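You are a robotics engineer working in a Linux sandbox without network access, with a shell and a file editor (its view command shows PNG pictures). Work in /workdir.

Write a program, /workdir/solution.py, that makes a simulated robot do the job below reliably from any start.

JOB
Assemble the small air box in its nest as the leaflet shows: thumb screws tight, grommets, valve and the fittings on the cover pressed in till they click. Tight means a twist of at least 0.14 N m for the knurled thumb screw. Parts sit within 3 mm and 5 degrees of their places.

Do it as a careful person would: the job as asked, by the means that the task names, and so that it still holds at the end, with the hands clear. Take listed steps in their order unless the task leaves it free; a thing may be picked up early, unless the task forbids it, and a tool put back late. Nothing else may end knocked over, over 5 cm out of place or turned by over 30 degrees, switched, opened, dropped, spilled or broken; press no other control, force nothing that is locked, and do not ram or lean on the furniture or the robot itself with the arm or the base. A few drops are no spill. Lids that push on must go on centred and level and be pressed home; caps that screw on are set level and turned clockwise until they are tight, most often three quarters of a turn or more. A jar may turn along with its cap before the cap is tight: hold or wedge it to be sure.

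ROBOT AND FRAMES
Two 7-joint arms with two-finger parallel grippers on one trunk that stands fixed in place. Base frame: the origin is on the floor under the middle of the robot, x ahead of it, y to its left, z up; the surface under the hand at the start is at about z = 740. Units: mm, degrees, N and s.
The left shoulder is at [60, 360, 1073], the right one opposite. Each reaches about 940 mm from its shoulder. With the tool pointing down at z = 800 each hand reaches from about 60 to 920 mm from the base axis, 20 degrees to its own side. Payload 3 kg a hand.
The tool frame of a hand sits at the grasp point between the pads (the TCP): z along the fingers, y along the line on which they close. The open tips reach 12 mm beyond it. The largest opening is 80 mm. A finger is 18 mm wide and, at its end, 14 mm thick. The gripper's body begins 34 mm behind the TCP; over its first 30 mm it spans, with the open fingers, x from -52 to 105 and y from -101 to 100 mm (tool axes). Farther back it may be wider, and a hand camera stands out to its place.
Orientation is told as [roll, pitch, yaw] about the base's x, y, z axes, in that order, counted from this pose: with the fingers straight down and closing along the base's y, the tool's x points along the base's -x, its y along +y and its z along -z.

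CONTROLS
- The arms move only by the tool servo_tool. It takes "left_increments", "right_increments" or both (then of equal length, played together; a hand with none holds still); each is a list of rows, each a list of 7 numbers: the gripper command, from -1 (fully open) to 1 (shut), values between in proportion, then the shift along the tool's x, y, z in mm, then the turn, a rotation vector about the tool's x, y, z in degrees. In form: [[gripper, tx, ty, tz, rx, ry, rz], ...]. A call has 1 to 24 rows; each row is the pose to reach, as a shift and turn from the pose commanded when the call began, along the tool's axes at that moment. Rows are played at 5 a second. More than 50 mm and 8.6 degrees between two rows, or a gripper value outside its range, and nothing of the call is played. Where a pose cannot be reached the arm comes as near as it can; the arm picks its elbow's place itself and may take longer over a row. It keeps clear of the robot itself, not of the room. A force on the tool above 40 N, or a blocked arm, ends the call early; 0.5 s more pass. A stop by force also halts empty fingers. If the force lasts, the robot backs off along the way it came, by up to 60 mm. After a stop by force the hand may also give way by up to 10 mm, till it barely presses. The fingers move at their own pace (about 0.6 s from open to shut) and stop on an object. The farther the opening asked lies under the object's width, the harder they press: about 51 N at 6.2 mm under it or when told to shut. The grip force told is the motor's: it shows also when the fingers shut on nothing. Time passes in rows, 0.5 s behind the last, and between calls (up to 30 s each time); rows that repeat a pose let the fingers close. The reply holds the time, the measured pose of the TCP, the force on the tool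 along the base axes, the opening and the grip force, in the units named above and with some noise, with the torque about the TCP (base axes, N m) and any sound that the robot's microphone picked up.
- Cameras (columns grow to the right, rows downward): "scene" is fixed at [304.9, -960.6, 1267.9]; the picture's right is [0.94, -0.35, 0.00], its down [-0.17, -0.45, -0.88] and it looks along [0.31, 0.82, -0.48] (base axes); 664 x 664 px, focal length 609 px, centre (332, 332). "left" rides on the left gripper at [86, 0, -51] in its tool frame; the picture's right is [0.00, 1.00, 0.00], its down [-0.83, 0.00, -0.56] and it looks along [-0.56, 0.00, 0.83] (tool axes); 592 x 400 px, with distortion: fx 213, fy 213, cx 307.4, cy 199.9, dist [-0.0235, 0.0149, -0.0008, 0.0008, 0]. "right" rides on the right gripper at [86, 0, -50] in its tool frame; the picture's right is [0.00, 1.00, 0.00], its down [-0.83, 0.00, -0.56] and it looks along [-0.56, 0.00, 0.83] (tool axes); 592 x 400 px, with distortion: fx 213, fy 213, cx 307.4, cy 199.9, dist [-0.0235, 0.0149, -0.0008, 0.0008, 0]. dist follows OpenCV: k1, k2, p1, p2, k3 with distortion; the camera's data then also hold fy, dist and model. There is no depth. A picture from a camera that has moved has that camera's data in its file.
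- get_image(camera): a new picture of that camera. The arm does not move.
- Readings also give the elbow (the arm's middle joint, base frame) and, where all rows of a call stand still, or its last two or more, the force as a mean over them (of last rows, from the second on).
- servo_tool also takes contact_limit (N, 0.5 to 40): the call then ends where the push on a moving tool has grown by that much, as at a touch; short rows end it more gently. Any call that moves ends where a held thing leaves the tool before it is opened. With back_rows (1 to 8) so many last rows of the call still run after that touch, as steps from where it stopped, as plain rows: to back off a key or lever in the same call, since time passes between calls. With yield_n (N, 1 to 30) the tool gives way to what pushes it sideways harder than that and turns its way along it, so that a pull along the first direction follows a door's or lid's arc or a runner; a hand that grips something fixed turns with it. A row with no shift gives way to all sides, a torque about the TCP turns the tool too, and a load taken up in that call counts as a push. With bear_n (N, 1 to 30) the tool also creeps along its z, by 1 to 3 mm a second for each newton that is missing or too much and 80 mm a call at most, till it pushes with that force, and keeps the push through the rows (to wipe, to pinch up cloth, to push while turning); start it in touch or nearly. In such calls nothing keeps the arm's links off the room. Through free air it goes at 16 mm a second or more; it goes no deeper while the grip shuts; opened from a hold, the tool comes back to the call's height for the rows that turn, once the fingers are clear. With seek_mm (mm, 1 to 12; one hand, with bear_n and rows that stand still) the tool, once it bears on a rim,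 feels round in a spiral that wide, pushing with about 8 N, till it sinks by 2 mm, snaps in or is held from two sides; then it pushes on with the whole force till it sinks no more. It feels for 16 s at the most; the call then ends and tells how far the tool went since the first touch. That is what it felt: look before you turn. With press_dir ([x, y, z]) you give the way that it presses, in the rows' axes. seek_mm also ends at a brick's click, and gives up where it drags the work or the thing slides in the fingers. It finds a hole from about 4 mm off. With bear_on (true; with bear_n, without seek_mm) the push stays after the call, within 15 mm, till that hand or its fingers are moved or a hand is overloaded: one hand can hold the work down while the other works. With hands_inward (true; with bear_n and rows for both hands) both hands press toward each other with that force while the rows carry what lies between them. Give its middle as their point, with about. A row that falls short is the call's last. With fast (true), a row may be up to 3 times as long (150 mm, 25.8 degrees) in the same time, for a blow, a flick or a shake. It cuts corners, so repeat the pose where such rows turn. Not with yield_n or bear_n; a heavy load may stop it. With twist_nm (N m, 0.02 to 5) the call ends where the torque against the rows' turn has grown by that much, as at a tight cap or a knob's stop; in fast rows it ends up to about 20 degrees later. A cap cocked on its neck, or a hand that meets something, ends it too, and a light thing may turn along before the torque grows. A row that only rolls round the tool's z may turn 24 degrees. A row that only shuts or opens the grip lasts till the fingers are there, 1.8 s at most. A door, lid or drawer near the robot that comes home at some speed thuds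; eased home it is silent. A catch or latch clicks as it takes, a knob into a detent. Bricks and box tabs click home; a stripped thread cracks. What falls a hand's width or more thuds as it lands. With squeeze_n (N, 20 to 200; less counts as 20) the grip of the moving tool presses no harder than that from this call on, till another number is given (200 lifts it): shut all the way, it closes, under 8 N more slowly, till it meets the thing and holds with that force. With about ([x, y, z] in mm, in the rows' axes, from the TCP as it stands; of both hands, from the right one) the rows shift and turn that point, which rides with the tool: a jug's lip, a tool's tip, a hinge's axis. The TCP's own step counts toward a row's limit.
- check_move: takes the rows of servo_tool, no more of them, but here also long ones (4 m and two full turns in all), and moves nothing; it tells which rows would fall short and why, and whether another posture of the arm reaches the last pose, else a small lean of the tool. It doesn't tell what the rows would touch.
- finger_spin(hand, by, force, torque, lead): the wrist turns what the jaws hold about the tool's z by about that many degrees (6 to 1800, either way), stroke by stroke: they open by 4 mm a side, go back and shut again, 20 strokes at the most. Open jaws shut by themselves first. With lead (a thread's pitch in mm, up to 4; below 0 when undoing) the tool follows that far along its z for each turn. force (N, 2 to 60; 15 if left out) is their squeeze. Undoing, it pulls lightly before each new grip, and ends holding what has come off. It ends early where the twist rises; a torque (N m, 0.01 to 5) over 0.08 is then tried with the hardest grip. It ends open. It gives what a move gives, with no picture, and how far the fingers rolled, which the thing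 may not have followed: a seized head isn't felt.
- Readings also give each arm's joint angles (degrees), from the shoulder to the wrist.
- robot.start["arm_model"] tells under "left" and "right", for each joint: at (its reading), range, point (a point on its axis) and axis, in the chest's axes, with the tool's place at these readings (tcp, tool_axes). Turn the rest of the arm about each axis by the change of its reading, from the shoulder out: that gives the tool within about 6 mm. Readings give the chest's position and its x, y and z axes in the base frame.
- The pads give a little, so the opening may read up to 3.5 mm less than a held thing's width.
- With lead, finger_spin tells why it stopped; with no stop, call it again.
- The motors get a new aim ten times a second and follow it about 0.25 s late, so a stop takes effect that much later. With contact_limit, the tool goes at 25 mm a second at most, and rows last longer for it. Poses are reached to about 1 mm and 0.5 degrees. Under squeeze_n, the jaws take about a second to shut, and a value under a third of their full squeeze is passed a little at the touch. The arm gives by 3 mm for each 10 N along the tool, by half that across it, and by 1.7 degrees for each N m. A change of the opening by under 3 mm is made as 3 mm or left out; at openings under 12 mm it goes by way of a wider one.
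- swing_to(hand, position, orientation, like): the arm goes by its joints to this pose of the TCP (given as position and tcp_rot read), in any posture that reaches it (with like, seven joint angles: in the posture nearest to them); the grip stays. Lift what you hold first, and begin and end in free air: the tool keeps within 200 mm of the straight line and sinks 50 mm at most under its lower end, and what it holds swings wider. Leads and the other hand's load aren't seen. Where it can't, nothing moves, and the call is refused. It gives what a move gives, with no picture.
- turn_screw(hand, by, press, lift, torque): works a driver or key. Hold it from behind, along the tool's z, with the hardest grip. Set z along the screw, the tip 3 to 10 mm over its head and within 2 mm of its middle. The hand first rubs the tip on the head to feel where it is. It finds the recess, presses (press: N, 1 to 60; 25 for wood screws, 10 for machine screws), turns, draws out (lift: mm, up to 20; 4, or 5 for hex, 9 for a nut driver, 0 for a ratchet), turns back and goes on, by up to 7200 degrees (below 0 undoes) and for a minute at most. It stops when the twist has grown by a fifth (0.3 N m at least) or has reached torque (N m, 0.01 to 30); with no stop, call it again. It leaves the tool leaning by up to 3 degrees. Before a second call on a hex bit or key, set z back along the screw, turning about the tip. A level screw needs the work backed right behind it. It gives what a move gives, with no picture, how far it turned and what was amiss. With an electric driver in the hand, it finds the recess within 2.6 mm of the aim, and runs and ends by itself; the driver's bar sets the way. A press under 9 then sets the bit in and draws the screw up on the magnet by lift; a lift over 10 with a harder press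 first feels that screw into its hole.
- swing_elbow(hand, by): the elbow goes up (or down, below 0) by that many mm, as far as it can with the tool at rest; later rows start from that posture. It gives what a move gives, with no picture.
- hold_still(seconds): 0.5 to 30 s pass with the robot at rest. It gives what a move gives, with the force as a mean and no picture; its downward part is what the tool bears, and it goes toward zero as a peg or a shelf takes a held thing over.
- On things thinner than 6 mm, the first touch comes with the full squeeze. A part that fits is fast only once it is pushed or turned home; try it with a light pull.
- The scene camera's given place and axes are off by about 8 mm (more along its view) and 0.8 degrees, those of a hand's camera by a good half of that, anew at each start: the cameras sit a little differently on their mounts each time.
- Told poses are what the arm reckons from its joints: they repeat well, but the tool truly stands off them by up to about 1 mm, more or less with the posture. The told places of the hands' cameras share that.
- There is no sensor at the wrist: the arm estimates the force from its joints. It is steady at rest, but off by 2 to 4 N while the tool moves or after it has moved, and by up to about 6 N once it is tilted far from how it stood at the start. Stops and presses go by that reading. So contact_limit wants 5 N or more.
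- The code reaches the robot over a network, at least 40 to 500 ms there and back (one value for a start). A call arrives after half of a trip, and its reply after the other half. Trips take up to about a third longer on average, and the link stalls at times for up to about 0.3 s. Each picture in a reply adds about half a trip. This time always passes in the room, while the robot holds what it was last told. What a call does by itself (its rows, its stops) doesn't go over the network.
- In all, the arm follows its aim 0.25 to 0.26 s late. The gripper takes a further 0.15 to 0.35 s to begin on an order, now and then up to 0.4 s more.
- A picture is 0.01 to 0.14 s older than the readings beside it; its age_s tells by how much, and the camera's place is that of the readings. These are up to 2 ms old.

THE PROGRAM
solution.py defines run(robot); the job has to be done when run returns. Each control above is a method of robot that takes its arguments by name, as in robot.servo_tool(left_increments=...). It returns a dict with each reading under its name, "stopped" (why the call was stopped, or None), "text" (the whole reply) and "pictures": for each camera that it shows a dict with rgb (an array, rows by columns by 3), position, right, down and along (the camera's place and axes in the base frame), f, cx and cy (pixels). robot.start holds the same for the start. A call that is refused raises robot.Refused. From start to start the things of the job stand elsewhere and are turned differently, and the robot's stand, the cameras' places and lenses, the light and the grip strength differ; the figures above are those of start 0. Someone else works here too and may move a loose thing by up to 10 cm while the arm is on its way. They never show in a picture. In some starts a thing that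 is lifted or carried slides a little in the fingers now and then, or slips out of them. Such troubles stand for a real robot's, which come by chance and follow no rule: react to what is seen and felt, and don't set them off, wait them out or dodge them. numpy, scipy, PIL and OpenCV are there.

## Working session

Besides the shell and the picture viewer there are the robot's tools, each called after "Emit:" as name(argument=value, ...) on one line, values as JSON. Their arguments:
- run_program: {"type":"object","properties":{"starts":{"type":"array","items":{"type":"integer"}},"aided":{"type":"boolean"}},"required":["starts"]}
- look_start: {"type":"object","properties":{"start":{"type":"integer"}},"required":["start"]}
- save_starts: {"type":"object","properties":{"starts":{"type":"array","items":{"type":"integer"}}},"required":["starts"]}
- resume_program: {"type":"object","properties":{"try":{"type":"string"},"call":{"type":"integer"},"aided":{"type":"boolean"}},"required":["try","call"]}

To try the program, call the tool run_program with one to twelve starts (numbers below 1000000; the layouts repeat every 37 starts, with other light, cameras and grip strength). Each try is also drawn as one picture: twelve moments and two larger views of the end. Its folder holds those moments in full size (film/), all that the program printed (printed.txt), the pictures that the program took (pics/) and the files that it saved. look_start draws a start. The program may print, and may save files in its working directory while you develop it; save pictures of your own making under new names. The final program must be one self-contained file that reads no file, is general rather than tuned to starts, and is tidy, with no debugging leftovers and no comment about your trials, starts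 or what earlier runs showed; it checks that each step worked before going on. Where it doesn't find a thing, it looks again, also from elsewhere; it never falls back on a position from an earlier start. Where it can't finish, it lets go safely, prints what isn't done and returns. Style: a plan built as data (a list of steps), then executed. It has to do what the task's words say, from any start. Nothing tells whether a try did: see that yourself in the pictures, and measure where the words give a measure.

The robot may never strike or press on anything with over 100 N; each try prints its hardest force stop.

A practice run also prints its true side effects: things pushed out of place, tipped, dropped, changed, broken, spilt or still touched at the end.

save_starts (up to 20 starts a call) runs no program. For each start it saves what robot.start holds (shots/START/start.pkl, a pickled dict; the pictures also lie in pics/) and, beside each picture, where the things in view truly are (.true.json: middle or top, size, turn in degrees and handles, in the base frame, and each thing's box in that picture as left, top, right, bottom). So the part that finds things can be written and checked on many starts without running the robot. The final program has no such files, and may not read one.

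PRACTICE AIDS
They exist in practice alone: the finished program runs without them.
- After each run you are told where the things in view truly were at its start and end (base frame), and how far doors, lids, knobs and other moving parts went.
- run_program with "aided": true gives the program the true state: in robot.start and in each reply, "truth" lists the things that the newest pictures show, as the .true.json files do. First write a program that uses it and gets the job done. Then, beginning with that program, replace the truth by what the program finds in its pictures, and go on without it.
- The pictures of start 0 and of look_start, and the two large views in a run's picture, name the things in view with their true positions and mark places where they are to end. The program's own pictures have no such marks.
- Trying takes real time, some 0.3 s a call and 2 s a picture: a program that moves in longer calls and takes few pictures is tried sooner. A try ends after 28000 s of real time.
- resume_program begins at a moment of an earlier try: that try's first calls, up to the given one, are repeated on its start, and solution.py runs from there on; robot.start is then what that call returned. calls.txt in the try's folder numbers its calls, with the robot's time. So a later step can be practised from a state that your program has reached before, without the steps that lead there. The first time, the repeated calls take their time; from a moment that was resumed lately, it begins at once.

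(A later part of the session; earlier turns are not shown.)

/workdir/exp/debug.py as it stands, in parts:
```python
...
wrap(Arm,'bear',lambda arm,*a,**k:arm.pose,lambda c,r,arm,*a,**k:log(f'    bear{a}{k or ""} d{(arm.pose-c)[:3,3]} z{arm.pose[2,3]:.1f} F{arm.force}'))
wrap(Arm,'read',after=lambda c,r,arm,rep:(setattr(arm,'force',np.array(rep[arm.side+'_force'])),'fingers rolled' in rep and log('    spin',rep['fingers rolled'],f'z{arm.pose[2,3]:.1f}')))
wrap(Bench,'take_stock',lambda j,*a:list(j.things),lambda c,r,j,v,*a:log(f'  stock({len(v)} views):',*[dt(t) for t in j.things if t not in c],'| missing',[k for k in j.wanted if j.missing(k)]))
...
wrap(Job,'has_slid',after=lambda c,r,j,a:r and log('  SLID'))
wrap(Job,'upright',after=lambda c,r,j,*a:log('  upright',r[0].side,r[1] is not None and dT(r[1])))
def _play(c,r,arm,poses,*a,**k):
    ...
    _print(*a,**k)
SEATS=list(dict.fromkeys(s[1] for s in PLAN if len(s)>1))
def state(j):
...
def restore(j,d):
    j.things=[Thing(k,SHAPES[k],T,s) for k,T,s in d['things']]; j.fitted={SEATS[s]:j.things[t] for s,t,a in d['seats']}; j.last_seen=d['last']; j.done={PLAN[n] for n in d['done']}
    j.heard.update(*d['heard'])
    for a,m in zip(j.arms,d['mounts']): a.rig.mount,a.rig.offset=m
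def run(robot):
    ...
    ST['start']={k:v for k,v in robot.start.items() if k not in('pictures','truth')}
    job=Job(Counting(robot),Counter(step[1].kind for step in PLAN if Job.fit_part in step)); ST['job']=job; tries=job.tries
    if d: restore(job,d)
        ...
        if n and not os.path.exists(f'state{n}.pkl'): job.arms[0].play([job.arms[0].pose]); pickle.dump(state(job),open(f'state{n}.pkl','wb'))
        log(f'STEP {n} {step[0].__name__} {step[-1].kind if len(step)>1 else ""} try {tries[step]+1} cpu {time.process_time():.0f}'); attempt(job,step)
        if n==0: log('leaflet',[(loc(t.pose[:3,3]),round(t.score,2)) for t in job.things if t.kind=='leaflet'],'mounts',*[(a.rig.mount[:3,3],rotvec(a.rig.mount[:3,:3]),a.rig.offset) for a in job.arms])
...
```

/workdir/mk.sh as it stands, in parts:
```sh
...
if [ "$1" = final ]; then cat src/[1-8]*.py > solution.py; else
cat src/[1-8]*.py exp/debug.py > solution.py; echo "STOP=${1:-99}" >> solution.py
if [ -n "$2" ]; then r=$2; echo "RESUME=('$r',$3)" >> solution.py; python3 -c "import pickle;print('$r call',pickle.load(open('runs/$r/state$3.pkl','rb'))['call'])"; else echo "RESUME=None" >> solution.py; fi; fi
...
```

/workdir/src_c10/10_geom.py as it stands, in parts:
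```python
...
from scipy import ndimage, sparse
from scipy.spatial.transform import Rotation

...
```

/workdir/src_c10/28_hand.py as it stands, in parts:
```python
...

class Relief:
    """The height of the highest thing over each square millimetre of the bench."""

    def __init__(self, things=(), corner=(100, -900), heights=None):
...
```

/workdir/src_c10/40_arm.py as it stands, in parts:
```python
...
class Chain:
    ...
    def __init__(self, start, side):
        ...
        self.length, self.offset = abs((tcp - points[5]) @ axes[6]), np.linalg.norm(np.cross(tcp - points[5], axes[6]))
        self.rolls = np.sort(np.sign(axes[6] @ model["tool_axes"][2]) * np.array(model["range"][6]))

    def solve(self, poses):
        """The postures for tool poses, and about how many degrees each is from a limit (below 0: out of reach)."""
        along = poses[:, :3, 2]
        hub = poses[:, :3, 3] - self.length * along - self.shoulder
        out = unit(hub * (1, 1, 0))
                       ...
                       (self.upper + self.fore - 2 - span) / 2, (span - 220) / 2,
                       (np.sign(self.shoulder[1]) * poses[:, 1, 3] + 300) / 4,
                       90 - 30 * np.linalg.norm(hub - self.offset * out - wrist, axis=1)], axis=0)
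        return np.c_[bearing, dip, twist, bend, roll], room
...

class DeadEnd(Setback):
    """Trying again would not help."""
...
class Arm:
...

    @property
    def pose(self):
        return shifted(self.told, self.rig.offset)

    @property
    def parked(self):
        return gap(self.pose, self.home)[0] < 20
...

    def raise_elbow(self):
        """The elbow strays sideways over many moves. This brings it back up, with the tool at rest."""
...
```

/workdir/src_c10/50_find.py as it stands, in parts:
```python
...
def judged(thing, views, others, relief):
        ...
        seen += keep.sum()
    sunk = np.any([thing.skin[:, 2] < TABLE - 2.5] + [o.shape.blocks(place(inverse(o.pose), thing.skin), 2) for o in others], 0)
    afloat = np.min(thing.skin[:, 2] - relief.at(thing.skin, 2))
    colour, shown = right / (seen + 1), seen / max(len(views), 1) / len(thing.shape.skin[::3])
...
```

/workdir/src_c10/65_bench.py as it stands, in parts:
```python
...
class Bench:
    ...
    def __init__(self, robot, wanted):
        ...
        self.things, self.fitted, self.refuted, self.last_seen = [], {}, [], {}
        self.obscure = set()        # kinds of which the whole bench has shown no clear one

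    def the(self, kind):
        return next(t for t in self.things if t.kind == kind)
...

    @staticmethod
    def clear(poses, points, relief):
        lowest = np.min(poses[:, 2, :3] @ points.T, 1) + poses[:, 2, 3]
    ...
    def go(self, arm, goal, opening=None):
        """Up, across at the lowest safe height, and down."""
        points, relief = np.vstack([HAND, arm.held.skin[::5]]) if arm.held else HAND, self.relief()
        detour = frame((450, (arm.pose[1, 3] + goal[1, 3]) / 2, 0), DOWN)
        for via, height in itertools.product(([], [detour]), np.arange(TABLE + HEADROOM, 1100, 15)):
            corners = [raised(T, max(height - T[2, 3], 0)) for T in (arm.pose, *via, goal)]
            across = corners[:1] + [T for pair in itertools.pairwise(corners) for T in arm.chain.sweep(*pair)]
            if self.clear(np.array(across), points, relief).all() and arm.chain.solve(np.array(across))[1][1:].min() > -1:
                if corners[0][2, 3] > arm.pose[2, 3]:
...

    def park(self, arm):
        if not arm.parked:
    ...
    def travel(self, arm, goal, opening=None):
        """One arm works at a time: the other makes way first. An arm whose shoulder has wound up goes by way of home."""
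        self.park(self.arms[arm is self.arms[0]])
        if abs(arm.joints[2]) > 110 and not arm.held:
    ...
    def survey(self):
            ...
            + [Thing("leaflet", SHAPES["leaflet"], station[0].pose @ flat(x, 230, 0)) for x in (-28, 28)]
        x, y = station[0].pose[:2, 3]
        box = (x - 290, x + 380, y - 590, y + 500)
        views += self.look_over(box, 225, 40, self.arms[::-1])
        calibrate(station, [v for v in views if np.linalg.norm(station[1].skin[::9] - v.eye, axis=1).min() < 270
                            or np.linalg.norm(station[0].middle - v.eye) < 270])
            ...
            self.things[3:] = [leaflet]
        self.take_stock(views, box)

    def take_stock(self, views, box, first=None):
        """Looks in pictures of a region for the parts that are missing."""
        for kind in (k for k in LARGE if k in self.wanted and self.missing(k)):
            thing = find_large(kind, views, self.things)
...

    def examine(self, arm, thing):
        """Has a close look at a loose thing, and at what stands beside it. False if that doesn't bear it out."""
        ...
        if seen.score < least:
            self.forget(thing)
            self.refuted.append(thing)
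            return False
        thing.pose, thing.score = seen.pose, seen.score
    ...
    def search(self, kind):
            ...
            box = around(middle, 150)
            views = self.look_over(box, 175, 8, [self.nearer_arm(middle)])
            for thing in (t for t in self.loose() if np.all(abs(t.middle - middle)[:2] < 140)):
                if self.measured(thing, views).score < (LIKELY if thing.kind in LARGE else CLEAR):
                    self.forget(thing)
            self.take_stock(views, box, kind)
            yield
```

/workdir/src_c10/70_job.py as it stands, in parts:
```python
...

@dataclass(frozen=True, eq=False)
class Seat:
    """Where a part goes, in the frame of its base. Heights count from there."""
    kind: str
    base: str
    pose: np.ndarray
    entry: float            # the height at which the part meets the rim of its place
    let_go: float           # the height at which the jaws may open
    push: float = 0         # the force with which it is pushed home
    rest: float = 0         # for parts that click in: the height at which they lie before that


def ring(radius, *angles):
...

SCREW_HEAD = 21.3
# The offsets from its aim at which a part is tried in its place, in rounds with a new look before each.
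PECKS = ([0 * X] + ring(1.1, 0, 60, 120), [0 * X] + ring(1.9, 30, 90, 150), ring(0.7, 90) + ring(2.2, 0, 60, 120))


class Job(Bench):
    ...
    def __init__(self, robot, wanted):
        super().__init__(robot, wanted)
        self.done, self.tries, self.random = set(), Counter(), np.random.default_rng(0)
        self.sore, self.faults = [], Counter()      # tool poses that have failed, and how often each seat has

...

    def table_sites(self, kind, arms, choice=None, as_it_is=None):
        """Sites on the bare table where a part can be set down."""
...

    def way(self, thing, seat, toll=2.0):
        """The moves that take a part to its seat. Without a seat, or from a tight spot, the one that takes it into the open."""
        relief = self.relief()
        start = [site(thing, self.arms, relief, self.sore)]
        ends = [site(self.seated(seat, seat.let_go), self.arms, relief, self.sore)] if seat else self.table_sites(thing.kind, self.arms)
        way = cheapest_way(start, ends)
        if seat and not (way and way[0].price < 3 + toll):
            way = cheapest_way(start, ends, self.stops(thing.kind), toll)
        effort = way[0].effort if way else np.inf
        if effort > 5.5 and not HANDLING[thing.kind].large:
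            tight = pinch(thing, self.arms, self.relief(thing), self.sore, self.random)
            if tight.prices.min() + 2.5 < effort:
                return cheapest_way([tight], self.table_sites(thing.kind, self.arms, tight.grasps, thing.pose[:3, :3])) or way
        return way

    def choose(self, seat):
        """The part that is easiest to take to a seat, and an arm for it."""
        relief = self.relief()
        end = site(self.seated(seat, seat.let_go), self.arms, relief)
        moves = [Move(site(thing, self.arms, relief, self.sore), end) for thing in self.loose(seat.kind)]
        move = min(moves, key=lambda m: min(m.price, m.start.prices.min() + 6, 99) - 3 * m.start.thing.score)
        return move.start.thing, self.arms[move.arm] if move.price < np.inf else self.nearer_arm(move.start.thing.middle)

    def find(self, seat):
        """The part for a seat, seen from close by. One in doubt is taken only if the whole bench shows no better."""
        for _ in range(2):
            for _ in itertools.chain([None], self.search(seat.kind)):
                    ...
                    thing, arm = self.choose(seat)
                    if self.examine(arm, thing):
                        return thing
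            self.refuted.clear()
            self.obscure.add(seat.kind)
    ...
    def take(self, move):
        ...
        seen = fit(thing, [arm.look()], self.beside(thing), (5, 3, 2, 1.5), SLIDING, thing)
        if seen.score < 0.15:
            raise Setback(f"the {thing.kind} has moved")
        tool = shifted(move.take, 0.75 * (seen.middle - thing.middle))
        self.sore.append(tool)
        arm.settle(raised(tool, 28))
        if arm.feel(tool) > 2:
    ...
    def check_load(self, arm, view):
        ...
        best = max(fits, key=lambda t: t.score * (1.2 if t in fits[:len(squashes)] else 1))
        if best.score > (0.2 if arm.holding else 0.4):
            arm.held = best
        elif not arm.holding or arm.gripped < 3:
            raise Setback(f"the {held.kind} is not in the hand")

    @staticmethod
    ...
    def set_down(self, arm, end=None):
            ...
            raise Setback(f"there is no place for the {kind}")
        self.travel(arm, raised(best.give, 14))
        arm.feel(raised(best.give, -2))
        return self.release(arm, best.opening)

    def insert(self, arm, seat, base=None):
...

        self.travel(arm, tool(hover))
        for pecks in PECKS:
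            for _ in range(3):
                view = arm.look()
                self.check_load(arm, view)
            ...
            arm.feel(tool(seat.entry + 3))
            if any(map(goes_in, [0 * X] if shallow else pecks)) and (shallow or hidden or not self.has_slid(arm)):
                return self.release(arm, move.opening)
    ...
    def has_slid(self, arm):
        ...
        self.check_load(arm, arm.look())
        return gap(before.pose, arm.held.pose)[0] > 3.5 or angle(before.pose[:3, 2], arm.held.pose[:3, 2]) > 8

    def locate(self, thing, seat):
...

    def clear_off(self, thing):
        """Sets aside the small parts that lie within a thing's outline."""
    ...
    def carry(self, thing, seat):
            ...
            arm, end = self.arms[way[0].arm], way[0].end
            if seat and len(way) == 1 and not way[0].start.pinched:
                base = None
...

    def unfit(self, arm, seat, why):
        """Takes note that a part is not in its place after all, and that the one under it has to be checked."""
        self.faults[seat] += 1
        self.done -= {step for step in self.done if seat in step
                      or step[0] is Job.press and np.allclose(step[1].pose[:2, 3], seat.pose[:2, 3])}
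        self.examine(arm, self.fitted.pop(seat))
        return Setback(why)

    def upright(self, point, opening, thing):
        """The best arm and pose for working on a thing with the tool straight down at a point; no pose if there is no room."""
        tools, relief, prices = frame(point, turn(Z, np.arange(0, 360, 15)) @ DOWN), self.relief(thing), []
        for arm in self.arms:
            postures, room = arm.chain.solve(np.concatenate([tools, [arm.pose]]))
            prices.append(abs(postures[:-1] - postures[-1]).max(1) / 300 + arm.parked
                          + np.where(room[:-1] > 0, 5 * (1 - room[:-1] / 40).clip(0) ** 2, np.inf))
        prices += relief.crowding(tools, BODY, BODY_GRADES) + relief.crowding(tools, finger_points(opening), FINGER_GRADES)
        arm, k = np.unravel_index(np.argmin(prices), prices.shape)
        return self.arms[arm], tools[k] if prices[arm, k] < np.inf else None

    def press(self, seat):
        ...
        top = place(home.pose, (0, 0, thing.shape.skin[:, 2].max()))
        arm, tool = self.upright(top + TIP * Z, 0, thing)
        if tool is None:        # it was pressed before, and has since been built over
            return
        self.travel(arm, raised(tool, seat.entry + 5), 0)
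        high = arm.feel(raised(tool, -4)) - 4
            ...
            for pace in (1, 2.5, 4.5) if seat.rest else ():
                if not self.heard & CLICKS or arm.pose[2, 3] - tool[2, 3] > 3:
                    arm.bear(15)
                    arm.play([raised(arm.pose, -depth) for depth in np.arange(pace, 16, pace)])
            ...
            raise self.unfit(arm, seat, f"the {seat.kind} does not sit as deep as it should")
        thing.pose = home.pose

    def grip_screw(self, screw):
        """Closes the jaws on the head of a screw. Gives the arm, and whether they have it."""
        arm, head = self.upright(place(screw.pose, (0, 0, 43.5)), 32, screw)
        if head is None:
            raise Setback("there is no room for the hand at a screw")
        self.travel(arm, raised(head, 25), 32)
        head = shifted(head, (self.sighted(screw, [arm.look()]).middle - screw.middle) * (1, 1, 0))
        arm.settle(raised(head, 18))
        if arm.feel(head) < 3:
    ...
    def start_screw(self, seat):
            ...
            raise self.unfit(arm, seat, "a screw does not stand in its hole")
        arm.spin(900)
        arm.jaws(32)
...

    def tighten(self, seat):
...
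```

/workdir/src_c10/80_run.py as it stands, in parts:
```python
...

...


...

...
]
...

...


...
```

```bash
cd /workdir && export OMP_NUM_THREADS=1 OPENBLAS_NUM_THREADS=1 && cat tools/pin.py | head -30; cat > /tmp/a.py <<'E'
import sys; sys.path.insert(0,'/workdir/tools')
from pin import *
np.set_printoptions(precision=0)
for s in range(37):
    j=world(s); out=[]
    for L in j.things:
        if L.kind not in ('grid','filter','cover','housing'): continue
        for t in j.things:
            if t.kind in SMALL:
                q=place(inverse(L.pose),t.skin); lo,hi=L.shape.skin.min(0),L.shape.skin.max(0)
                if L.kind=='housing': lo,hi=np.array([-141,-75,0]),np.array([141,75,0])
                ins=np.all((q[:,:2]>lo[:2])&(q[:,:2]<hi[:2]),1).mean()
                if ins>0.1: out.append(f'{t.kind}@{L.kind}{place(inverse(L.pose),t.middle)} t{tilt(t.pose):.0f} low{t.skin[:,2].min()-740:.0f}')
    if out: print(s,*out,sep=' | ')
E
python3 /tmp/a.py
```

```text
import sys; sys.path.insert(0,'/workdir/tools')
from looks import *
def world(s):
    W=[Thing(k,SHAPES[k],T,1) for k,T in pickle.load(open(f'/workdir/v/large{s}.pkl','rb'))[1]]; W+=[Thing('room',SHAPES['room'],W[0].pose),Thing('leaflet',SHAPES['leaflet'],pickle.load(open(f'/workdir/v/leaf{s}.pkl','rb')))]; W+=[Thing(k,SHAPES[k],T,sc) for k,T,sc in pickle.load(open(f'/workdir/v/small{s}.pkl','rb'))]
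    return fake_job(pickle.load(open(survey_path(s)[:-9]+'start.pkl','rb')),W)
if __name__=='__main__':
  for a in sys.argv[1:]:
    s,x,y=map(int,a.split(',')); j=world(s); p=place(j.things[0].pose,(x,y,10)); t=min(j.loose(),key=lambda t:np.linalg.norm(t.middle-p)); out=[]
    st=site(t,j.arms,j.relief()); t0=time.process_time()
    for seed in range(2):
        r=pinch(t,j.arms,j.relief(t),[],np.random.default_rng(seed)); T=r.tools[0,0]
        h=pad_contacts(place(inverse(T),t.skin)[None])[2][0]
        out.append(f'{r.prices.min():.1f} (hold {h:.1f}) {dT(T)} w{r.grasps[1][0]:.0f}/{r.openings[0,0]:.0f}')
    print(a,t.kind,'t%.0f'%tilt(t.pose),'std %.1f'%(st.prices+st.grasps[2]).min(),out,'%.1fs'%((time.process_time()-t0)/2),flush=True)
0 | grommet@grid[-1. -0. 18.] t0 low8
3 | grommet@grid[93. -9.  9.] t0 low-0
4 | valve@grid[68. 18.  8.] t90 low-0 | grommet@grid[69. 52. 18.] t0 low9
5 | grommet@grid[  8. -27.   9.] t0 low-0
7 | grommet@housing[-46.  84.  13.] t164 low1 | grommet@grid[16. 29. 12.] t90 low1
8 | valve@grid[-44.  37.   8.] t90 low0 | grommet@grid[85. 62.  9.] t0 low-0
9 | valve@grid[-1. 31.  8.] t90 low-0 | grommet@grid[ 47. -12.   9.] t0 low-0
10 | grommet@grid[-45. -15.   9.] t32 low-2
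11 | grommet@grid[66. 29.  9.] t0 low-1 | grommet@grid[-16.  21.  10.] t91 low-1
15 | valve@grid[45. 39.  8.] t90 low-0 | grommet@grid[ 75. -53.  18.] t0 low8 | grommet@grid[65. -4. 18.] t0 low9
18 | sensor@housing[42. 67. 36.] t51 low22 | grommet@grid[81.  6. 18.] t0 low9 | grommet@grid[ 13. -22.  11.] t90 low-0
19 | grommet@grid[-69.  23.  11.] t90 low-0
20 | grommet@grid[-68. -16.  11.] t90 low0
21 | grommet@grid[ 69. -24.  11.] t90 low-1
23 | grommet@grid[ 28. -10.  18.] t0 low9
24 | grommet@grid[ 93. -20.   9.] t0 low-0
27 | grommet@grid[-22. -62.   9.] t0 low-1 | grommet@grid[-45.   6.  18.] t0 low9
28 | grommet@grid[ 37. -53.  18.] t0 low8 | grommet@grid[-44. -33.  11.] t46 low-0
30 | valve@grid[11. 21.  9.] t180 low-0
31 | valve@grid[46. 38. 10.] t84 low1 | bung@grid[82. 39. 19.] t0 low8 | grommet@grid[-83.  -1.  18.] t0 low8
33 | grommet@grid[-69.  36.  11.] t90 low-0
34 | grommet@grid[-46.  15.  13.] t47 low2 | grommet@grid[ -3. -39.  13.] t159 low0
36 | grommet@grid[38. 37.  9.] t2 low-1
```

```bash
cd /workdir && cat tools/ed.py; python3 - <<'E'
import sys; sys.path.insert(0,'/workdir/tools')
from dev import *
print(len(BODY),len(HAND),len(finger_points(0)))
import json
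j=json.load(open('start0/pics/000_scene.json')); print(j.keys())
E
```

```text
import re
class Ed:
    def __init__(s,p): s.p='/workdir/'+p; s.s=open(s.p).read()
    def __enter__(s): return s
    def __exit__(s,e,*a):
        if not e: open(s.p,'w').write(s.s)
    def sub(s,a,b):
        assert s.s.count(a)==1,(s.s.count(a),a); s.s=s.s.replace(a,b)
    def method(s,name,new):
        m=re.search(r'    def %s\(.*?(?=\n    def |\n    @|\n\n\S|\Z)'%name,s.s,re.S); assert m,name
        s.s=s.s[:m.start()]+new.lstrip('\n')+s.s[m.end():] if new else s.s[:m.start()]+s.s[m.end()+1:]
    def func(s,name,new):
        m=re.search(r'^def %s\(.*?\n(?=\n\n\S|\n?\Z)'%name,s.s,re.S|re.M); assert m,name
        s.s=s.s[:m.start()]+new.lstrip('\n')+s.s[m.end():] if new else s.s[:m.start()]+s.s[m.end()+2:]
656 387 748
dict_keys(['position', 'right', 'down', 'along', 'f', 'cx', 'cy', 'age_s'])
```

View /workdir/start0/pics/000_scene.png

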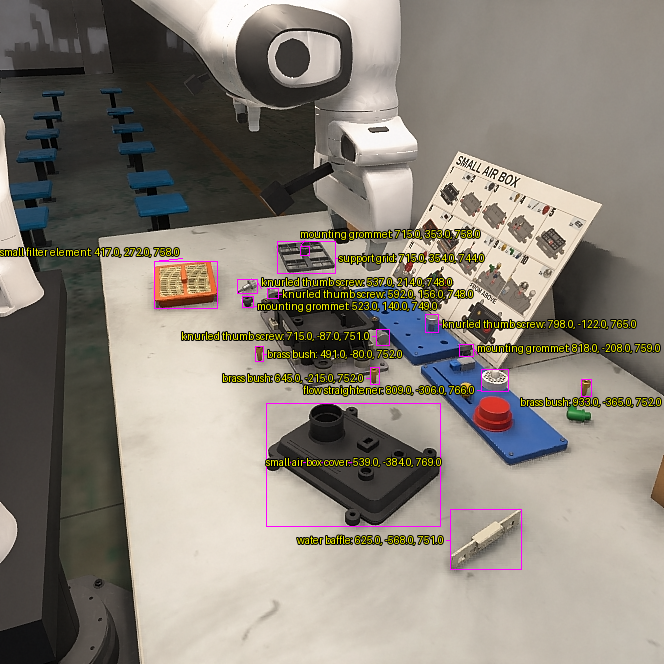

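```bash
cd /workdir && export OMP_NUM_THREADS=1 OPENBLAS_NUM_THREADS=1 && cat > /tmp/e.py <<'E'
import sys; sys.path.insert(0,'/workdir/tools')
from ed import Ed
with Ed('src/10_geom.py') as e:
    e.sub('from scipy.spatial.transform','from scipy.spatial import KDTree\nfrom scipy.spatial.transform')
with Ed('src/28_hand.py') as e:
    e.sub('''

class Relief:''','''

def fingertips(points, leans):
    """Tool poses, turned every way, that put the shut fingertips on points: flat, or with an edge where the hand leans."""
    R = (turn(Z, np.arange(0, 360, 15))[:, None] @ turn(Y, np.array(leans)) @ DOWN).reshape(-1, 3, 3)
    touch = TIP * R[:, :, 2] - 9 * np.sign(R[:, 2:, 0].round(2)) * R[:, :, 0]
    return frame(np.reshape(points, (-1, 1, 3)) - touch, R).reshape(-1, 4, 4)


class Relief:''')
with Ed('src/40_arm.py') as e:
    e.sub('''        self.rolls = np.sort(np.sign(axes[6] @ model["tool_axes"][2]) * np.array(model["range"][6]))
''','''        self.sense = np.sign(axes[6] @ model["tool_axes"][2])
        self.rolls = np.sort(self.sense * np.array(model["range"][6]))
''')
    e.sub('''                       (np.sign(self.shoulder[1]) * poses[:, 1, 3] + 300) / 4,
''','''                       (side * poses[:, 1, 3] + 300) / 4, (side * (hub + self.shoulder)[:, 1] + 190) / 4,
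''')
    e.sub('''        along = poses[:, :3, 2]
''','''        along, side = poses[:, :3, 2], np.sign(self.shoulder[1])
''')
    e.sub('''class DeadEnd(Setback):''','''class Lost(Setback):
    """A part is no longer in the hand."""


class DeadEnd(Setback):''')
    e.sub('''    def raise_elbow(self):''','''    def roll_to(self, reading):
        """Rolls the hand till its last joint is back at a reading."""
        rolls = np.linspace(0, self.chain.sense * (reading - self.joints[6]), int(abs(reading - self.joints[6]) / 16) + 2)
        self.follow([self.pose @ flat(0, 0, 0, roll) for roll in rolls[1:]])

    def raise_elbow(self):''')
with Ed('src/50_find.py') as e:
    e.sub('''    sunk = np.any([thing.skin[:, 2] < TABLE - 2.5] + [o.shape.blocks(place(inverse(o.pose), thing.skin), 2) for o in others], 0)
''','''    core = place(thing.pose, thing.shape.skin - 1.7 * thing.shape.skin_normals)
    sunk = np.any([thing.skin[:, 2] < TABLE - 2.5] + [o.shape.blocks(place(inverse(o.pose), core), 0.3) for o in others], 0)
''')
with Ed('src/65_bench.py') as e:
    e.sub('''        self.obscure = set()        # kinds of which the whole bench has shown no clear one
''','''        self.obscure = set()        # kinds of which the whole bench has shown no clear one
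        self.helper = None          # the arm that holds the box down, if one does, and the poses by which it draws back
''')
    e.sub('''    @staticmethod
    def clear(''','''    def other(self, arm):
        return self.arms[arm is self.arms[0]]

    @staticmethod
    def clear(''')
    e.sub('''        """Up, across at the lowest safe height, and down."""
''','''        """Up, across at the lowest safe height, and down."""
        self.let_be()
        least = min(arm.chain.solve(arm.pose[None])[1][0], 0) - 2
''')
    e.sub('[1][1:].min() > -1:','[1][1:].min() > least:')
    e.sub('''    def park(self, arm):''','''    def let_be(self):
        """The hand that holds the box down draws back."""
        if self.helper:
            (arm, way_out), self.helper = self.helper, None
            for pose in way_out:
                arm.move(pose, speed=100)

    def park(self, arm):''')
    e.sub('self.park(self.arms[arm is self.arms[0]])','self.park(self.other(arm))')
    e.sub('''        x, y = station[0].pose[:2, 3]
        box = (x - 290, x + 380, y - 590, y + 500)
        views += self.look_over(box, 225, 40, self.arms[::-1])
''','''        views += self.look_over(self.whole, 225, 40, self.arms[::-1])
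''')
    e.sub('''        self.take_stock(views, box)

    def take_stock(self, views, box, first=None):
        """Looks in pictures of a region for the parts that are missing."""
''','''        self.take_stock(views, self.whole)

    def take_stock(self, views, box, first=None):
        """Forgets the loose things that pictures of a region don't bear out, and looks in them for those that are missing."""
        for thing in self.loose():
            inside = np.all((box[::2] < thing.middle[:2] - 10) & (thing.middle[:2] + 10 < box[1::2]))
            if inside and self.measured(thing, views).score < (LIKELY if thing.kind in LARGE else CLEAR):
                self.forget(thing)
''')
    e.sub('''    def the(self, kind):''','''    @property
    def whole(self):
        x, y = self.the("housing").pose[:2, 3]
        return x - 290, x + 380, y - 590, y + 500

    def the(self, kind):''')
    e.sub('''            views = self.look_over(box, 175, 8, [self.nearer_arm(middle)])
            for thing in (t for t in self.loose() if np.all(abs(t.middle - middle)[:2] < 140)):
                if self.measured(thing, views).score < (LIKELY if thing.kind in LARGE else CLEAR):
                    self.forget(thing)
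            self.take_stock(views, box, kind)
''','''            self.take_stock(self.look_over(box, 175, 8, [self.nearer_arm(middle)]), box, kind)
''')
    e.sub('''    def examine(self, arm, thing):''','''    def refute(self, thing):
        self.forget(thing)
        self.refuted.append(thing)

    def examine(self, arm, thing):''')
    e.sub('''            self.forget(thing)
            self.refuted.append(thing)
            return False''','''            self.refute(thing)
            return False''')
with Ed('src/70_job.py') as e:
    e.sub('''    rest: float = 0         # for parts that click in: the height at which they lie before that
''','''    rest: float = 0         # for parts that click in: the height at which they lie before that
    steadied: bool = False  # whether the other hand holds the box meanwhile
''')
    e.sub('''SCREW_HEAD = 21.3
''','''SCREW_HEAD = 21.3
FOOTHOLDS = {"housing": [(92.5 * s, y, 62) for s in SIGNS for y in range(-45, 46, 15)],       # where the box may be held down
             "cover": [(x, y, 22.7) for x in range(-75, 76, 25) for y in range(-44, 45, 22)]}
''')
    e.sub('''# tool poses that have failed, and how often each seat has''','''# tool poses that have failed, and how often each seat or thing has''')
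    e.sub('''    def table_sites(''','''    def target(self, seat):
        """The site of a seat. Where the box is to be held, the arm on the far side is wanted for that."""
        end = site(self.seated(seat, seat.let_go), self.arms, self.relief(), self.sore)
        end.prices[self.arms.index(self.other(self.nearer_arm(end.thing.middle)))] += 5 * seat.steadied
        end.seat = seat
        return end

    def table_sites(''')
    e.method('way','''
    def way(self, thing, seat, toll=2.0):
        """The moves that take a part to its seat. Without a seat, or from a tight spot, the one that takes it into the open."""
        start, lying = [site(thing, self.arms, self.relief(), self.sore)], thing.pose[:3, :3]
        ends = [self.target(seat)] if seat else self.table_sites(thing.kind, self.arms)
        way = cheapest_way(start, ends)
        if seat and not (way and way[0].price < 3 + toll):
            way = cheapest_way(start, ends, self.stops(thing.kind), toll)
        if tilt(thing.pose) > 150 and thing.kind in ("bush", "screw"):      # it stands on its head, and is let go so that it topples
            lying = turn(X, 118)
            way = way or cheapest_way(start, self.table_sites(thing.kind, self.arms, None, lying))
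        effort = way[0].effort if way else np.inf
        if effort > 5.5 and not HANDLING[thing.kind].large:
            tight = pinch(thing, self.arms, self.relief(thing), self.sore, self.random)
            if tight.prices.min() + 2.5 < effort:
                return cheapest_way([tight], self.table_sites(thing.kind, self.arms, tight.grasps, lying)) or way
        return way
''')
    e.method('choose','''
    def choose(self, seat):
        """The part that is easiest to take to a seat, and an arm for it."""
        def price(move):
            thing = move.start.thing
            return min(move.price, move.start.prices.min() + 6, 99) - 3 * thing.score + 5 * self.caged(thing)

        relief, end = self.relief(), self.target(seat)
        move = min((Move(site(thing, self.arms, relief, self.sore), end) for thing in self.loose(seat.kind)), key=price)
        return move.start.thing, self.arms[move.arm] if move.price < np.inf else self.nearer_arm(move.start.thing.middle)
''')
    e.sub('''                    if self.examine(arm, thing):
                        return thing
''','''                    if self.examine(arm, thing) and not self.uncage(thing):
                        return thing
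''')
    e.sub('''        if seen.score < 0.15:
            raise Setback(f"the {thing.kind} has moved")
        tool = shifted(move.take, 0.75 * (seen.middle - thing.middle))
        self.sore.append(tool)
''','''        self.sore.append(move.take)
        if seen.score < 0.15:
            self.faults[thing] += 1
            if self.faults[thing] > 1:
                self.refute(thing)
            raise Setback(f"the {thing.kind} is not where it was")
        tool = shifted(move.take, 0.75 * (seen.middle - thing.middle))
''')
    e.sub('''        if best.score > (0.2 if arm.holding else 0.4):
            arm.held = best
        elif not arm.holding or arm.gripped < 3:
            raise Setback(f"the {held.kind} is not in the hand")
''','''        if not arm.holding or arm.gripped < 3 and best.score < 0.2:
            raise Lost(f"the {held.kind} is not in the hand")
        arm.held = best if best.score > 0.2 else held
''')
    e.sub('''        self.travel(arm, raised(best.give, 14))
        arm.feel(raised(best.give, -2))
        return self.release(arm, best.opening)
''','''        self.sore.append(best.give)
        self.travel(arm, raised(best.give, 14))
        arm.feel(raised(best.give, -2))
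        self.sore.pop()
        return self.release(arm, best.opening)

    def steady(self, arm, base, poses):
        """The other hand holds the box down in its nest till either hand travels on, if there is room beside these poses."""
        helper, relief = self.other(arm), self.relief()
        own = KDTree(np.vstack([place(pose, np.vstack([BODY, finger_points(50)[::5]])) for pose in poses]))
        tools = fingertips(place(base.pose, FOOTHOLDS[base.kind]), (-28, -14, 14, 28))
        apart = (place(poses[0], -230 * Z) - tools[:, :3, 3] + 230 * tools[:, :3, 2])[:, 1] * np.sign(arm.home[1, 3])
        tools = tools[apart > 150]      # the wrists keep to their own sides
        prices = stance_prices(tools, helper.chain.solve(tools)[1] - 10, self.sore) + relief.crowding(tools, BODY, BODY_GRADES) \\
            + relief.crowding(raised(tools, 4), finger_points(0), FINGER_GRADES)
        for k in np.flatnonzero(prices < np.inf):
            points = place(tools[k], np.vstack([BODY[::2], finger_points(0)[::20]]))
            room = own.query([points, points + 30 * Z, points + 60 * Z], distance_upper_bound=60)[0].min()
            prices[k] += (60 - min(room, 60)) / 15 if room > 24 else np.inf
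        if prices.min(initial=np.inf) < np.inf:
            tool = tools[np.argmin(prices)]
            way_out = [raised(tool, 60), shifted(tool, (0, np.sign(helper.home[1, 3]) * 120, 60))]
            self.sore.append(tool)
            self.go(helper, way_out[1], 0)
            self.helper = helper, way_out
            helper.follow(between(way_out[1], way_out[0], 30) + between(way_out[0], raised(tool, 8), 20))
            if abs(helper.feel(raised(tool, -5)) - 5) < 3.5:
                helper.bear(20, bear_on=True)
                self.sore.pop()
''')
    e.sub('''        self.travel(arm, tool(hover))
        for pecks''','''        self.travel(arm, tool(hover))
        if seat.steadied:
            self.steady(arm, known, [tool(above) for above in np.linspace(0, hover + 20, 4)])
        for pecks''')
    e.sub('and (shallow or hidden or not self.has_slid(arm)):','and not (seat.kind == "screw" and self.has_slid(arm)):')
    e.sub('''        return gap(before.pose, arm.held.pose)[0] > 3.5 or angle(before.pose[:3, 2], arm.held.pose[:3, 2]) > 8
''','''        moved = gap(before.pose, arm.held.pose)[0] > 3.5 or angle(before.pose[:3, 2], arm.held.pose[:3, 2]) > 8
        return moved and arm.held.score > 0.35
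''')
    e.method('clear_off','''
    def riders(self, thing):
        """The small loose parts that lie within a thing's outline."""
        outline = cv2.convexHull(thing.skin[:, :2].astype("f4"))
        return [t for t in self.loose() if t.kind in SMALL and max(cv2.pointPolygonTest(outline, tuple(p[:2]), True) for p in t.skin[::5]) > 1]

    def caged(self, thing):
        """Whether a part lies low in a cell of the grid, where the fingers can hardly get at it."""
        return tilt(thing.pose) > 15 and thing.skin[:, 2].min() < TABLE + 4 and any(thing in self.riders(t) for t in self.loose("grid"))

    def uncage(self, thing):
        """Frees a caged part by lifting the grid away. False if it isn't caged, or if that has been tried."""
        if not self.caged(thing) or self.faults["grid"] > 2:
            return False
        self.faults["grid"] += 1
        grid = self.the("grid")
        for rider in self.riders(grid):
            if not self.caged(rider):
                self.set_aside(rider)
        self.set_aside(grid)
        return True

    def clear_off(self, thing):
        for rider in self.riders(thing):
            self.set_aside(rider)
''')
    e.sub('if seat and len(way) == 1 and not way[0].start.pinched:','if seat and end.seat is seat:')
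    e.method('unfit','''
    def unfit(self, arm, seat, why):
        """Takes note that a part is not in its place after all, and that the one under it has to be checked."""
        self.faults[seat] += 1
        self.done -= {step for step in self.done if step.seat is seat
                      or step.action is Job.press and np.allclose(step.seat.pose[:2, 3], seat.pose[:2, 3])}
        self.examine(arm, self.fitted.pop(seat))
        return Setback(why)

    def inspect(self, seat):
        """Looks whether a part is still in its seat."""
        thing, relief = self.fitted[seat], self.relief(self.fitted[seat])
        arm, top = self.nearer_arm(thing.middle), thing.skin[thing.skin[:, 2] > thing.skin[:, 2].max() - 7]
        views = self.look_round(arm, top[::len(top) // 30], (125, 155, 195), 2, relief)
        seen = judged(fit(thing, views, self.beside(thing), (4, 3, 2, 1.5), LEVEL), views, self.beside(thing), relief)
        if seen.score < 0.2 or gap(seen.pose, thing.pose)[0] > 4:
            raise self.unfit(arm, seat, f"the {seat.kind} has left its place")
''')
    e.method('upright','''
    def stance(self, tools, opening, thing):
        """The best arm and the best of some tool poses for working on a thing; no pose if there is no room."""
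        relief, prices = self.relief(thing), []
        for arm in self.arms:
            postures, room = arm.chain.solve(np.concatenate([tools, [arm.pose]]))
            prices.append(abs(postures[:-1] - postures[-1]).max(1) / 300 + 3 * (arm is not self.nearer_arm(thing.middle))
                          + np.where(room[:-1] > 0, 5 * (1 - room[:-1] / 40).clip(0) ** 2, np.inf))
        prices += relief.crowding(tools, BODY, BODY_GRADES) + relief.crowding(tools, finger_points(opening), FINGER_GRADES) \\
            + angle(tools[:, :3, 2], -Z) / 4
        arm, k = np.unravel_index(np.argmin(prices), prices.shape)
        return self.arms[arm], tools[k] if prices[arm, k] < np.inf else None
''')
    e.sub('''        arm, tool = self.upright(top + TIP * Z, 0, thing)
''','''        arm, tool = self.stance(fingertips(top, (0, -12, 12, -24, 24)), 0, thing)
''')
    e.sub('''        if tool is None:        # it was pressed before, and has since been built over
            return
''','''        if tool is None or self.relief(thing).at(top) > top[2]:     # it was pressed before, and has since been built over
            return
''')
    e.sub('''                if not self.heard & CLICKS or arm.pose[2, 3] - tool[2, 3] > 3:
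''','''                if not (self.heard & CLICKS or seat.rest > 3 and seat in self.pressed) or arm.pose[2, 3] - tool[2, 3] > 3:
''')
    e.sub('''        thing.pose = home.pose
''','''        thing.pose = home.pose
        self.pressed.add(seat)
''')
    e.sub('''        self.done, self.tries, self.random = set(), Counter(), np.random.default_rng(0)
''','''        self.done, self.pressed, self.tries, self.random = set(), set(), Counter(), np.random.default_rng(0)
''')
    e.sub('''        self.faults[seat] += 1
        self.done -=''','''        self.faults[seat] += 1
        self.pressed.discard(seat)
        self.done -=''')
    e.sub('''        arm, head = self.upright(place(screw.pose, (0, 0, 43.5)), 32, screw)
''','''        heads = fingertips(place(screw.pose, (0, 0, 43.5 - TIP)), [0])
        arm, head = self.stance(heads, 32, screw)
''')
    e.sub('''        self.travel(arm, raised(head, 25), 32)
''','''        self.travel(arm, raised(head, 25), 32)
        self.steady(arm, self.the("cover"), np.concatenate([raised(heads, -6), raised(heads, 25)]))
''')
    e.sub('''        arm.spin(900)
        arm.jaws(32)
''','''        roll = arm.joints[6]
        arm.spin(900)
        arm.jaws(32)
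        arm.roll_to(roll)
''')
    e.sub('''        facing = arm.pose[:3, :3]
        if not (gripped and any(arm.spin(1800) for _ in range(4))):
            arm.jaws(32)
''','''        roll = arm.joints[6]
        if not (gripped and any(arm.spin(1800) for _ in range(4))):
            arm.jaws(32)
            arm.roll_to(roll)
''')
    e.sub('arm.move(frame(arm.pose[:3, 3], facing))','arm.roll_to(roll)')
    e.method('recover','''
    def lay_down(self, arm):
        """Gets rid of a load: on a free spot if it can, else where the hand is."""
        for _ in range(3):
            try:
                arm.play(between(arm.pose, raised(arm.pose, 20), 14))
                self.check_load(arm, arm.look())
                return self.set_down(arm)
            except Setback as setback:
                if isinstance(setback, Lost) or not arm.held:
                    return
        arm.feel(raised(arm.pose, TABLE - arm.pose[2, 3]))
        self.release(arm, arm.opening + 12)

    def recover(self):
        """After a setback: hands up, and what they hold back on the table. What they have lost is looked for at once."""
        for arm in self.arms:
            load = arm.held
            if load:
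                self.lay_down(arm)
            if arm.pose[2, 3] < TABLE + 160:
                arm.play(between(arm.pose, raised(arm.pose, 30), 14))
            if arm.held:
                self.last_seen[load.kind], arm.held = place(arm.pose, load.middle), None
                self.refuted.clear()
                next(self.search(load.kind))

    def review(self):
        """Looks over the whole bench again."""
        self.take_stock(self.look_over(self.whole, 225, 40, self.arms), self.whole)
''')
with Ed('src/80_run.py') as e:
    e.sub('''def steps(seats, *actions):
    return [(action, seat) for seat in seats for action in actions]
''','''@dataclass(frozen=True, eq=False)
class Step:
    action: object
    seat: Seat = None

    def __str__(self):
        return self.action.__name__.replace("_", " ") + (f" ({self.seat.kind})" if self.seat else "")


def steps(seats, *actions):
    return [Step(action, seat) for seat in seats for action in actions]
''')
    e.sub('entry=22.3, let_go=1)','entry=22.3, let_go=1, steadied=True)')
    e.sub('push=30, rest=5.1)','push=30, rest=5.1, steadied=True)')
    e.sub('''BOSS, 24), entry=7.5, let_go=2, push=30, rest=5.6)''','''BOSS, 24), entry=7.5, let_go=2, push=30, rest=5.6, steadied=True)''')
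    e.sub('''180), entry=7.5, let_go=2, push=30, rest=5.6)''','''180), entry=7.5, let_go=2, push=30, rest=5.6, steadied=True)''')
    e.sub('rest=4.5)','rest=4.5, steadied=True)'); e.sub('push=8)','push=8, steadied=True)'); e.sub('rest=1.3)','rest=1.3, steadied=True)')
    e.sub('    (Job.survey,),','    Step(Job.survey),'); e.sub('    (Job.hands_clear,),','    *steps(BUSHES, Job.inspect),\n    Step(Job.hands_clear),')
    e.sub('''    *steps([GRID, FILTER''','''    *steps(BUSHES, Job.inspect),
    *steps([GRID, FILTER''')
    e.s=e.s[:e.s.index('def attempt(')]+'''def attempt(job, step):
    """Carries out a step, or else recovers from the setback. After a pop, all that was pressed in is pressed again."""
    troubles = (Setback, job.arms[0].robot.Refused)
    try:
        step.action(job, *[step.seat] * bool(step.seat))
        job.done.add(step)
    except troubles as setback:
        print(f"{step}: {setback}")
        job.tries[step] += ATTEMPTS if isinstance(setback, DeadEnd) else 1
        with contextlib.suppress(*troubles):
            job.recover()
            if job.tries[step] in (3, 6) and step.action is Job.fit_part:
                job.review()
    if "pop" in job.heard:
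        job.heard.clear()
        job.done -= {other for other in job.done if other.action is Job.press}


def run(robot):
    job = Job(robot, Counter(step.seat.kind for step in PLAN if step.action is Job.fit_part))
    while (to_do := [step for step in PLAN if step not in job.done]) and job.tries[to_do[0]] < ATTEMPTS:
        attempt(job, to_do[0])
    if to_do:
        attempt(job, PLAN[-1])
        print("Not done:", ", ".join(str(step) for step in PLAN if step not in job.done))
    else:
        print("The air box is assembled.")
'''
with Ed('exp/debug.py') as e:
    e.sub("wrap(Job,'upright',after=lambda c,r,j,*a:log('  upright',","wrap(Job,'steady',lambda j,*a:log('  steady'),lambda c,r,j,*a:log('  steadied',j.helper and (j.helper[0].side,dT(j.helper[0].pose),loc(j.helper[0].pose[:3,3]))))\nwrap(Job,'uncage',lambda j,t:j.caged(t) and log('  CAGED'))\nwrap(Job,'stance',after=lambda c,r,j,*a:log('  stance',")
    e.sub("SEATS=list(dict.fromkeys(s[1] for s in PLAN if len(s)>1))","""SEATS=list(dict.fromkeys(s.seat for s in PLAN if s.seat))
_judged=judged
def judged(*a):
    r=_judged(*a)
    if sys._getframe(1).f_code.co_name=='inspect': log('  inspected',dt(r),loc(r.pose[:3,3]))
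    return r""")
    e.sub("job=Job(Counting(robot),Counter(step[1].kind for step in PLAN if Job.fit_part in step))","job=Job(Counting(robot),Counter(s.seat.kind for s in PLAN if s.action is Job.fit_part))")
    e.sub('''{step[0].__name__} {step[-1].kind if len(step)>1 else ""} try''','''{step.action.__name__} {step.seat.kind if step.seat else ""} try''')
    e.sub('''log('    spin',rep['fingers rolled'],f'z{arm.pose[2,3]:.1f}')''','''log('    spin',rep['fingers rolled'],f'z{arm.pose[2,3]:.1f}','other',rep[('left' if arm.side=='right' else 'right')+'_force'])''')
    e.sub("    j.heard.update(*d['heard'])\n","    j.heard.update(*d['heard']); j.pressed={s.seat for s in j.done if s.action is Job.press}\n")
with Ed('tools/looks.py') as e: e.sub("Counter(s[1].kind for s in PLAN if Job.fit_part in s)","Counter(s.seat.kind for s in PLAN if s.action is Job.fit_part)")
E
python3 /tmp/e.py && ./mk.sh
```

```text
(no output)
```

```bash
cd /workdir && export OMP_NUM_THREADS=1 OPENBLAS_NUM_THREADS=1 && cat > /tmp/e.py <<'E'
import sys; sys.path.insert(0,'/workdir/tools')
from ed import Ed
with Ed('src/70_job.py') as e:
    e.method('steady','''
    def foothold(self, arm, base, poses):
        """A pose in which the other hand's fingertips bear on the box, clear of this hand in all of its poses."""
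        helper, relief = self.other(arm), self.relief()
        own = KDTree(np.vstack([place(pose, np.vstack([BODY, finger_points(50)[::5]])) for pose in poses]))
        tools = fingertips(place(base.pose, FOOTHOLDS[base.kind]), (-28, -14, 14, 28))
        apart = (place(poses[0], -230 * Z) - tools[:, :3, 3] + 230 * tools[:, :3, 2])[:, 1] * np.sign(arm.home[1, 3])
        tools = tools[apart > 150]      # the wrists keep to their own sides
        prices = stance_prices(tools, helper.chain.solve(tools)[1] - 10, self.sore) + relief.crowding(tools, BODY, BODY_GRADES) \\
            + relief.crowding(raised(tools, 4), finger_points(0), FINGER_GRADES)
        for k in np.flatnonzero(prices < np.inf):
            points = place(tools[k], np.vstack([BODY[::2], finger_points(0)[::20]]))
            room = own.query([points, points + 30 * Z, points + 60 * Z], distance_upper_bound=60)[0].min()
            prices[k] += (60 - min(room, 60)) / 15 if room > 24 else np.inf
        return tools[np.argmin(prices)] if prices.min(initial=np.inf) < np.inf else None

    def steady(self, arm, base, poses):
        """The other hand holds the box down in its nest, if there is room for it, till either hand travels on."""
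        helper, tool = self.other(arm), self.foothold(arm, base, poses)
        if tool is not None:
            way_out = [raised(tool, 60), shifted(tool, (0, np.sign(helper.home[1, 3]) * 120, 60))]
            self.sore.append(tool)
            self.go(helper, way_out[1], 0)
            self.helper = helper, way_out
            helper.follow(between(way_out[1], way_out[0], 30) + between(way_out[0], raised(tool, 8), 20))
            if abs(helper.feel(raised(tool, -5)) - 5) < 3.5:
                helper.bear(20, bear_on=True)
                self.sore.pop()
''')
with Ed('src/80_run.py') as e:
    e.sub('''    if "pop" in job.heard:
        job.heard.clear()
''','''    if "pop" in job.heard and job.faults["pop"] < ATTEMPTS:
        job.heard.clear()
        job.faults["pop"] += 1
''')
E
python3 /tmp/e.py; cat > tools/plan.py <<'E'
from pin import *
np.set_printoptions(precision=0)
for s in map(int,sys.argv[1:]):
    j=world(s); t0=time.process_time(); out=[]; H=j.things[0].pose
    j.search=lambda k:1/0
    def fh(arm,base,poses):
        t1=time.process_time(); f=j.foothold(arm,base,poses)
        return 'NOHOLD' if f is None else f'h{dT(f)}{place(inverse(H),f[:3,3])[:2]}'+(f' {time.process_time()-t1:.0f}s' if time.process_time()-t1>2 else '')
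    for step in PLAN[1:-1]:
        seat=step.seat
        if step.action is Job.start_screw and j.fitted.get(seat):
            t=j.fitted[seat]; heads=fingertips(place(t.pose,(0,0,43.5-TIP)),[0]); arm,head=j.stance(heads,32,t)
            r=fh(arm,j.the('cover'),np.concatenate([raised(heads,-6),raised(heads,25)]))
            if r=='NOHOLD' or s<2: out.append(f'screw {arm.side[0]} {r}')
        if step.action is Job.press and j.fitted.get(seat):
            t=j.fitted[seat]; arm,T=j.stance(fingertips(place(t.pose,(0,0,t.shape.skin[:,2].max())),(0,-12,12,-24,24)),0,t)
            if T is None or T[2,2]>-.99: out.append(f'press {seat.kind} {T is not None and dT(T)}')
        if step.action is not Job.fit_part: continue
        if not j.loose(seat.kind): out.append('none '+seat.kind); continue
        t,arm=j.choose(seat); tag=f'{seat.kind[:4]} {place(inverse(H),t.middle).round()} t{tilt(t.pose):.0f}: '; show=False
        if j.caged(t):
            g=j.the('grid')
            for r in j.riders(g):
                if not j.caged(r): w=j.way(r,None); tag+=f'[rider {r.kind} {w and w[0].price:.1f}]'; r.pose=w[0].end.thing.pose
            w=j.way(g,None); tag+=f'CAGED {dway(w)} ;; '; show=True
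            if w: g.pose=w[0].end.thing.pose
        for n in range(3):
            way=j.way(t,seat); tag+=str(dway(way))+' ;; '
            show|=not way or len(way)>2 or max(m.price for m in way)>8 or way[0].start.pinched
            if not way or way[-1].end.seat is seat: break
            t.pose=way[0].end.thing.pose
        if seat.steadied and way:
            r=fh(j.arms[way[-1].arm],j.the(seat.base),[raised(way[-1].give,a-seat.let_go) for a in np.linspace(0,seat.entry+34,4)]); tag+=r; show|=r=='NOHOLD' or s<2
        if show: out.append(tag)
        t.pose=j.seated(seat).pose; j.fitted[seat]=t
    for seat in BUSHES:
        t=j.fitted.get(seat)
        if t:
            arm,T=j.stance(fingertips(place(t.pose,(0,0,25)),(0,-12,12,-24,24)),0,t)
            if T is None or s<2: out.append(f'late bush {T is not None and dT(T)} {j.target(seat).prices.min():.1f}')
    print(s,'%.0fs'%(time.process_time()-t0),' | '.join(out),flush=True)
E
time bash tools/all.sh tools/plan.py | cut -c1-1200
```

```text
Still running in the background as job /tmp/bash_jobs.1000/838020cbb230 (pid 11487).
```

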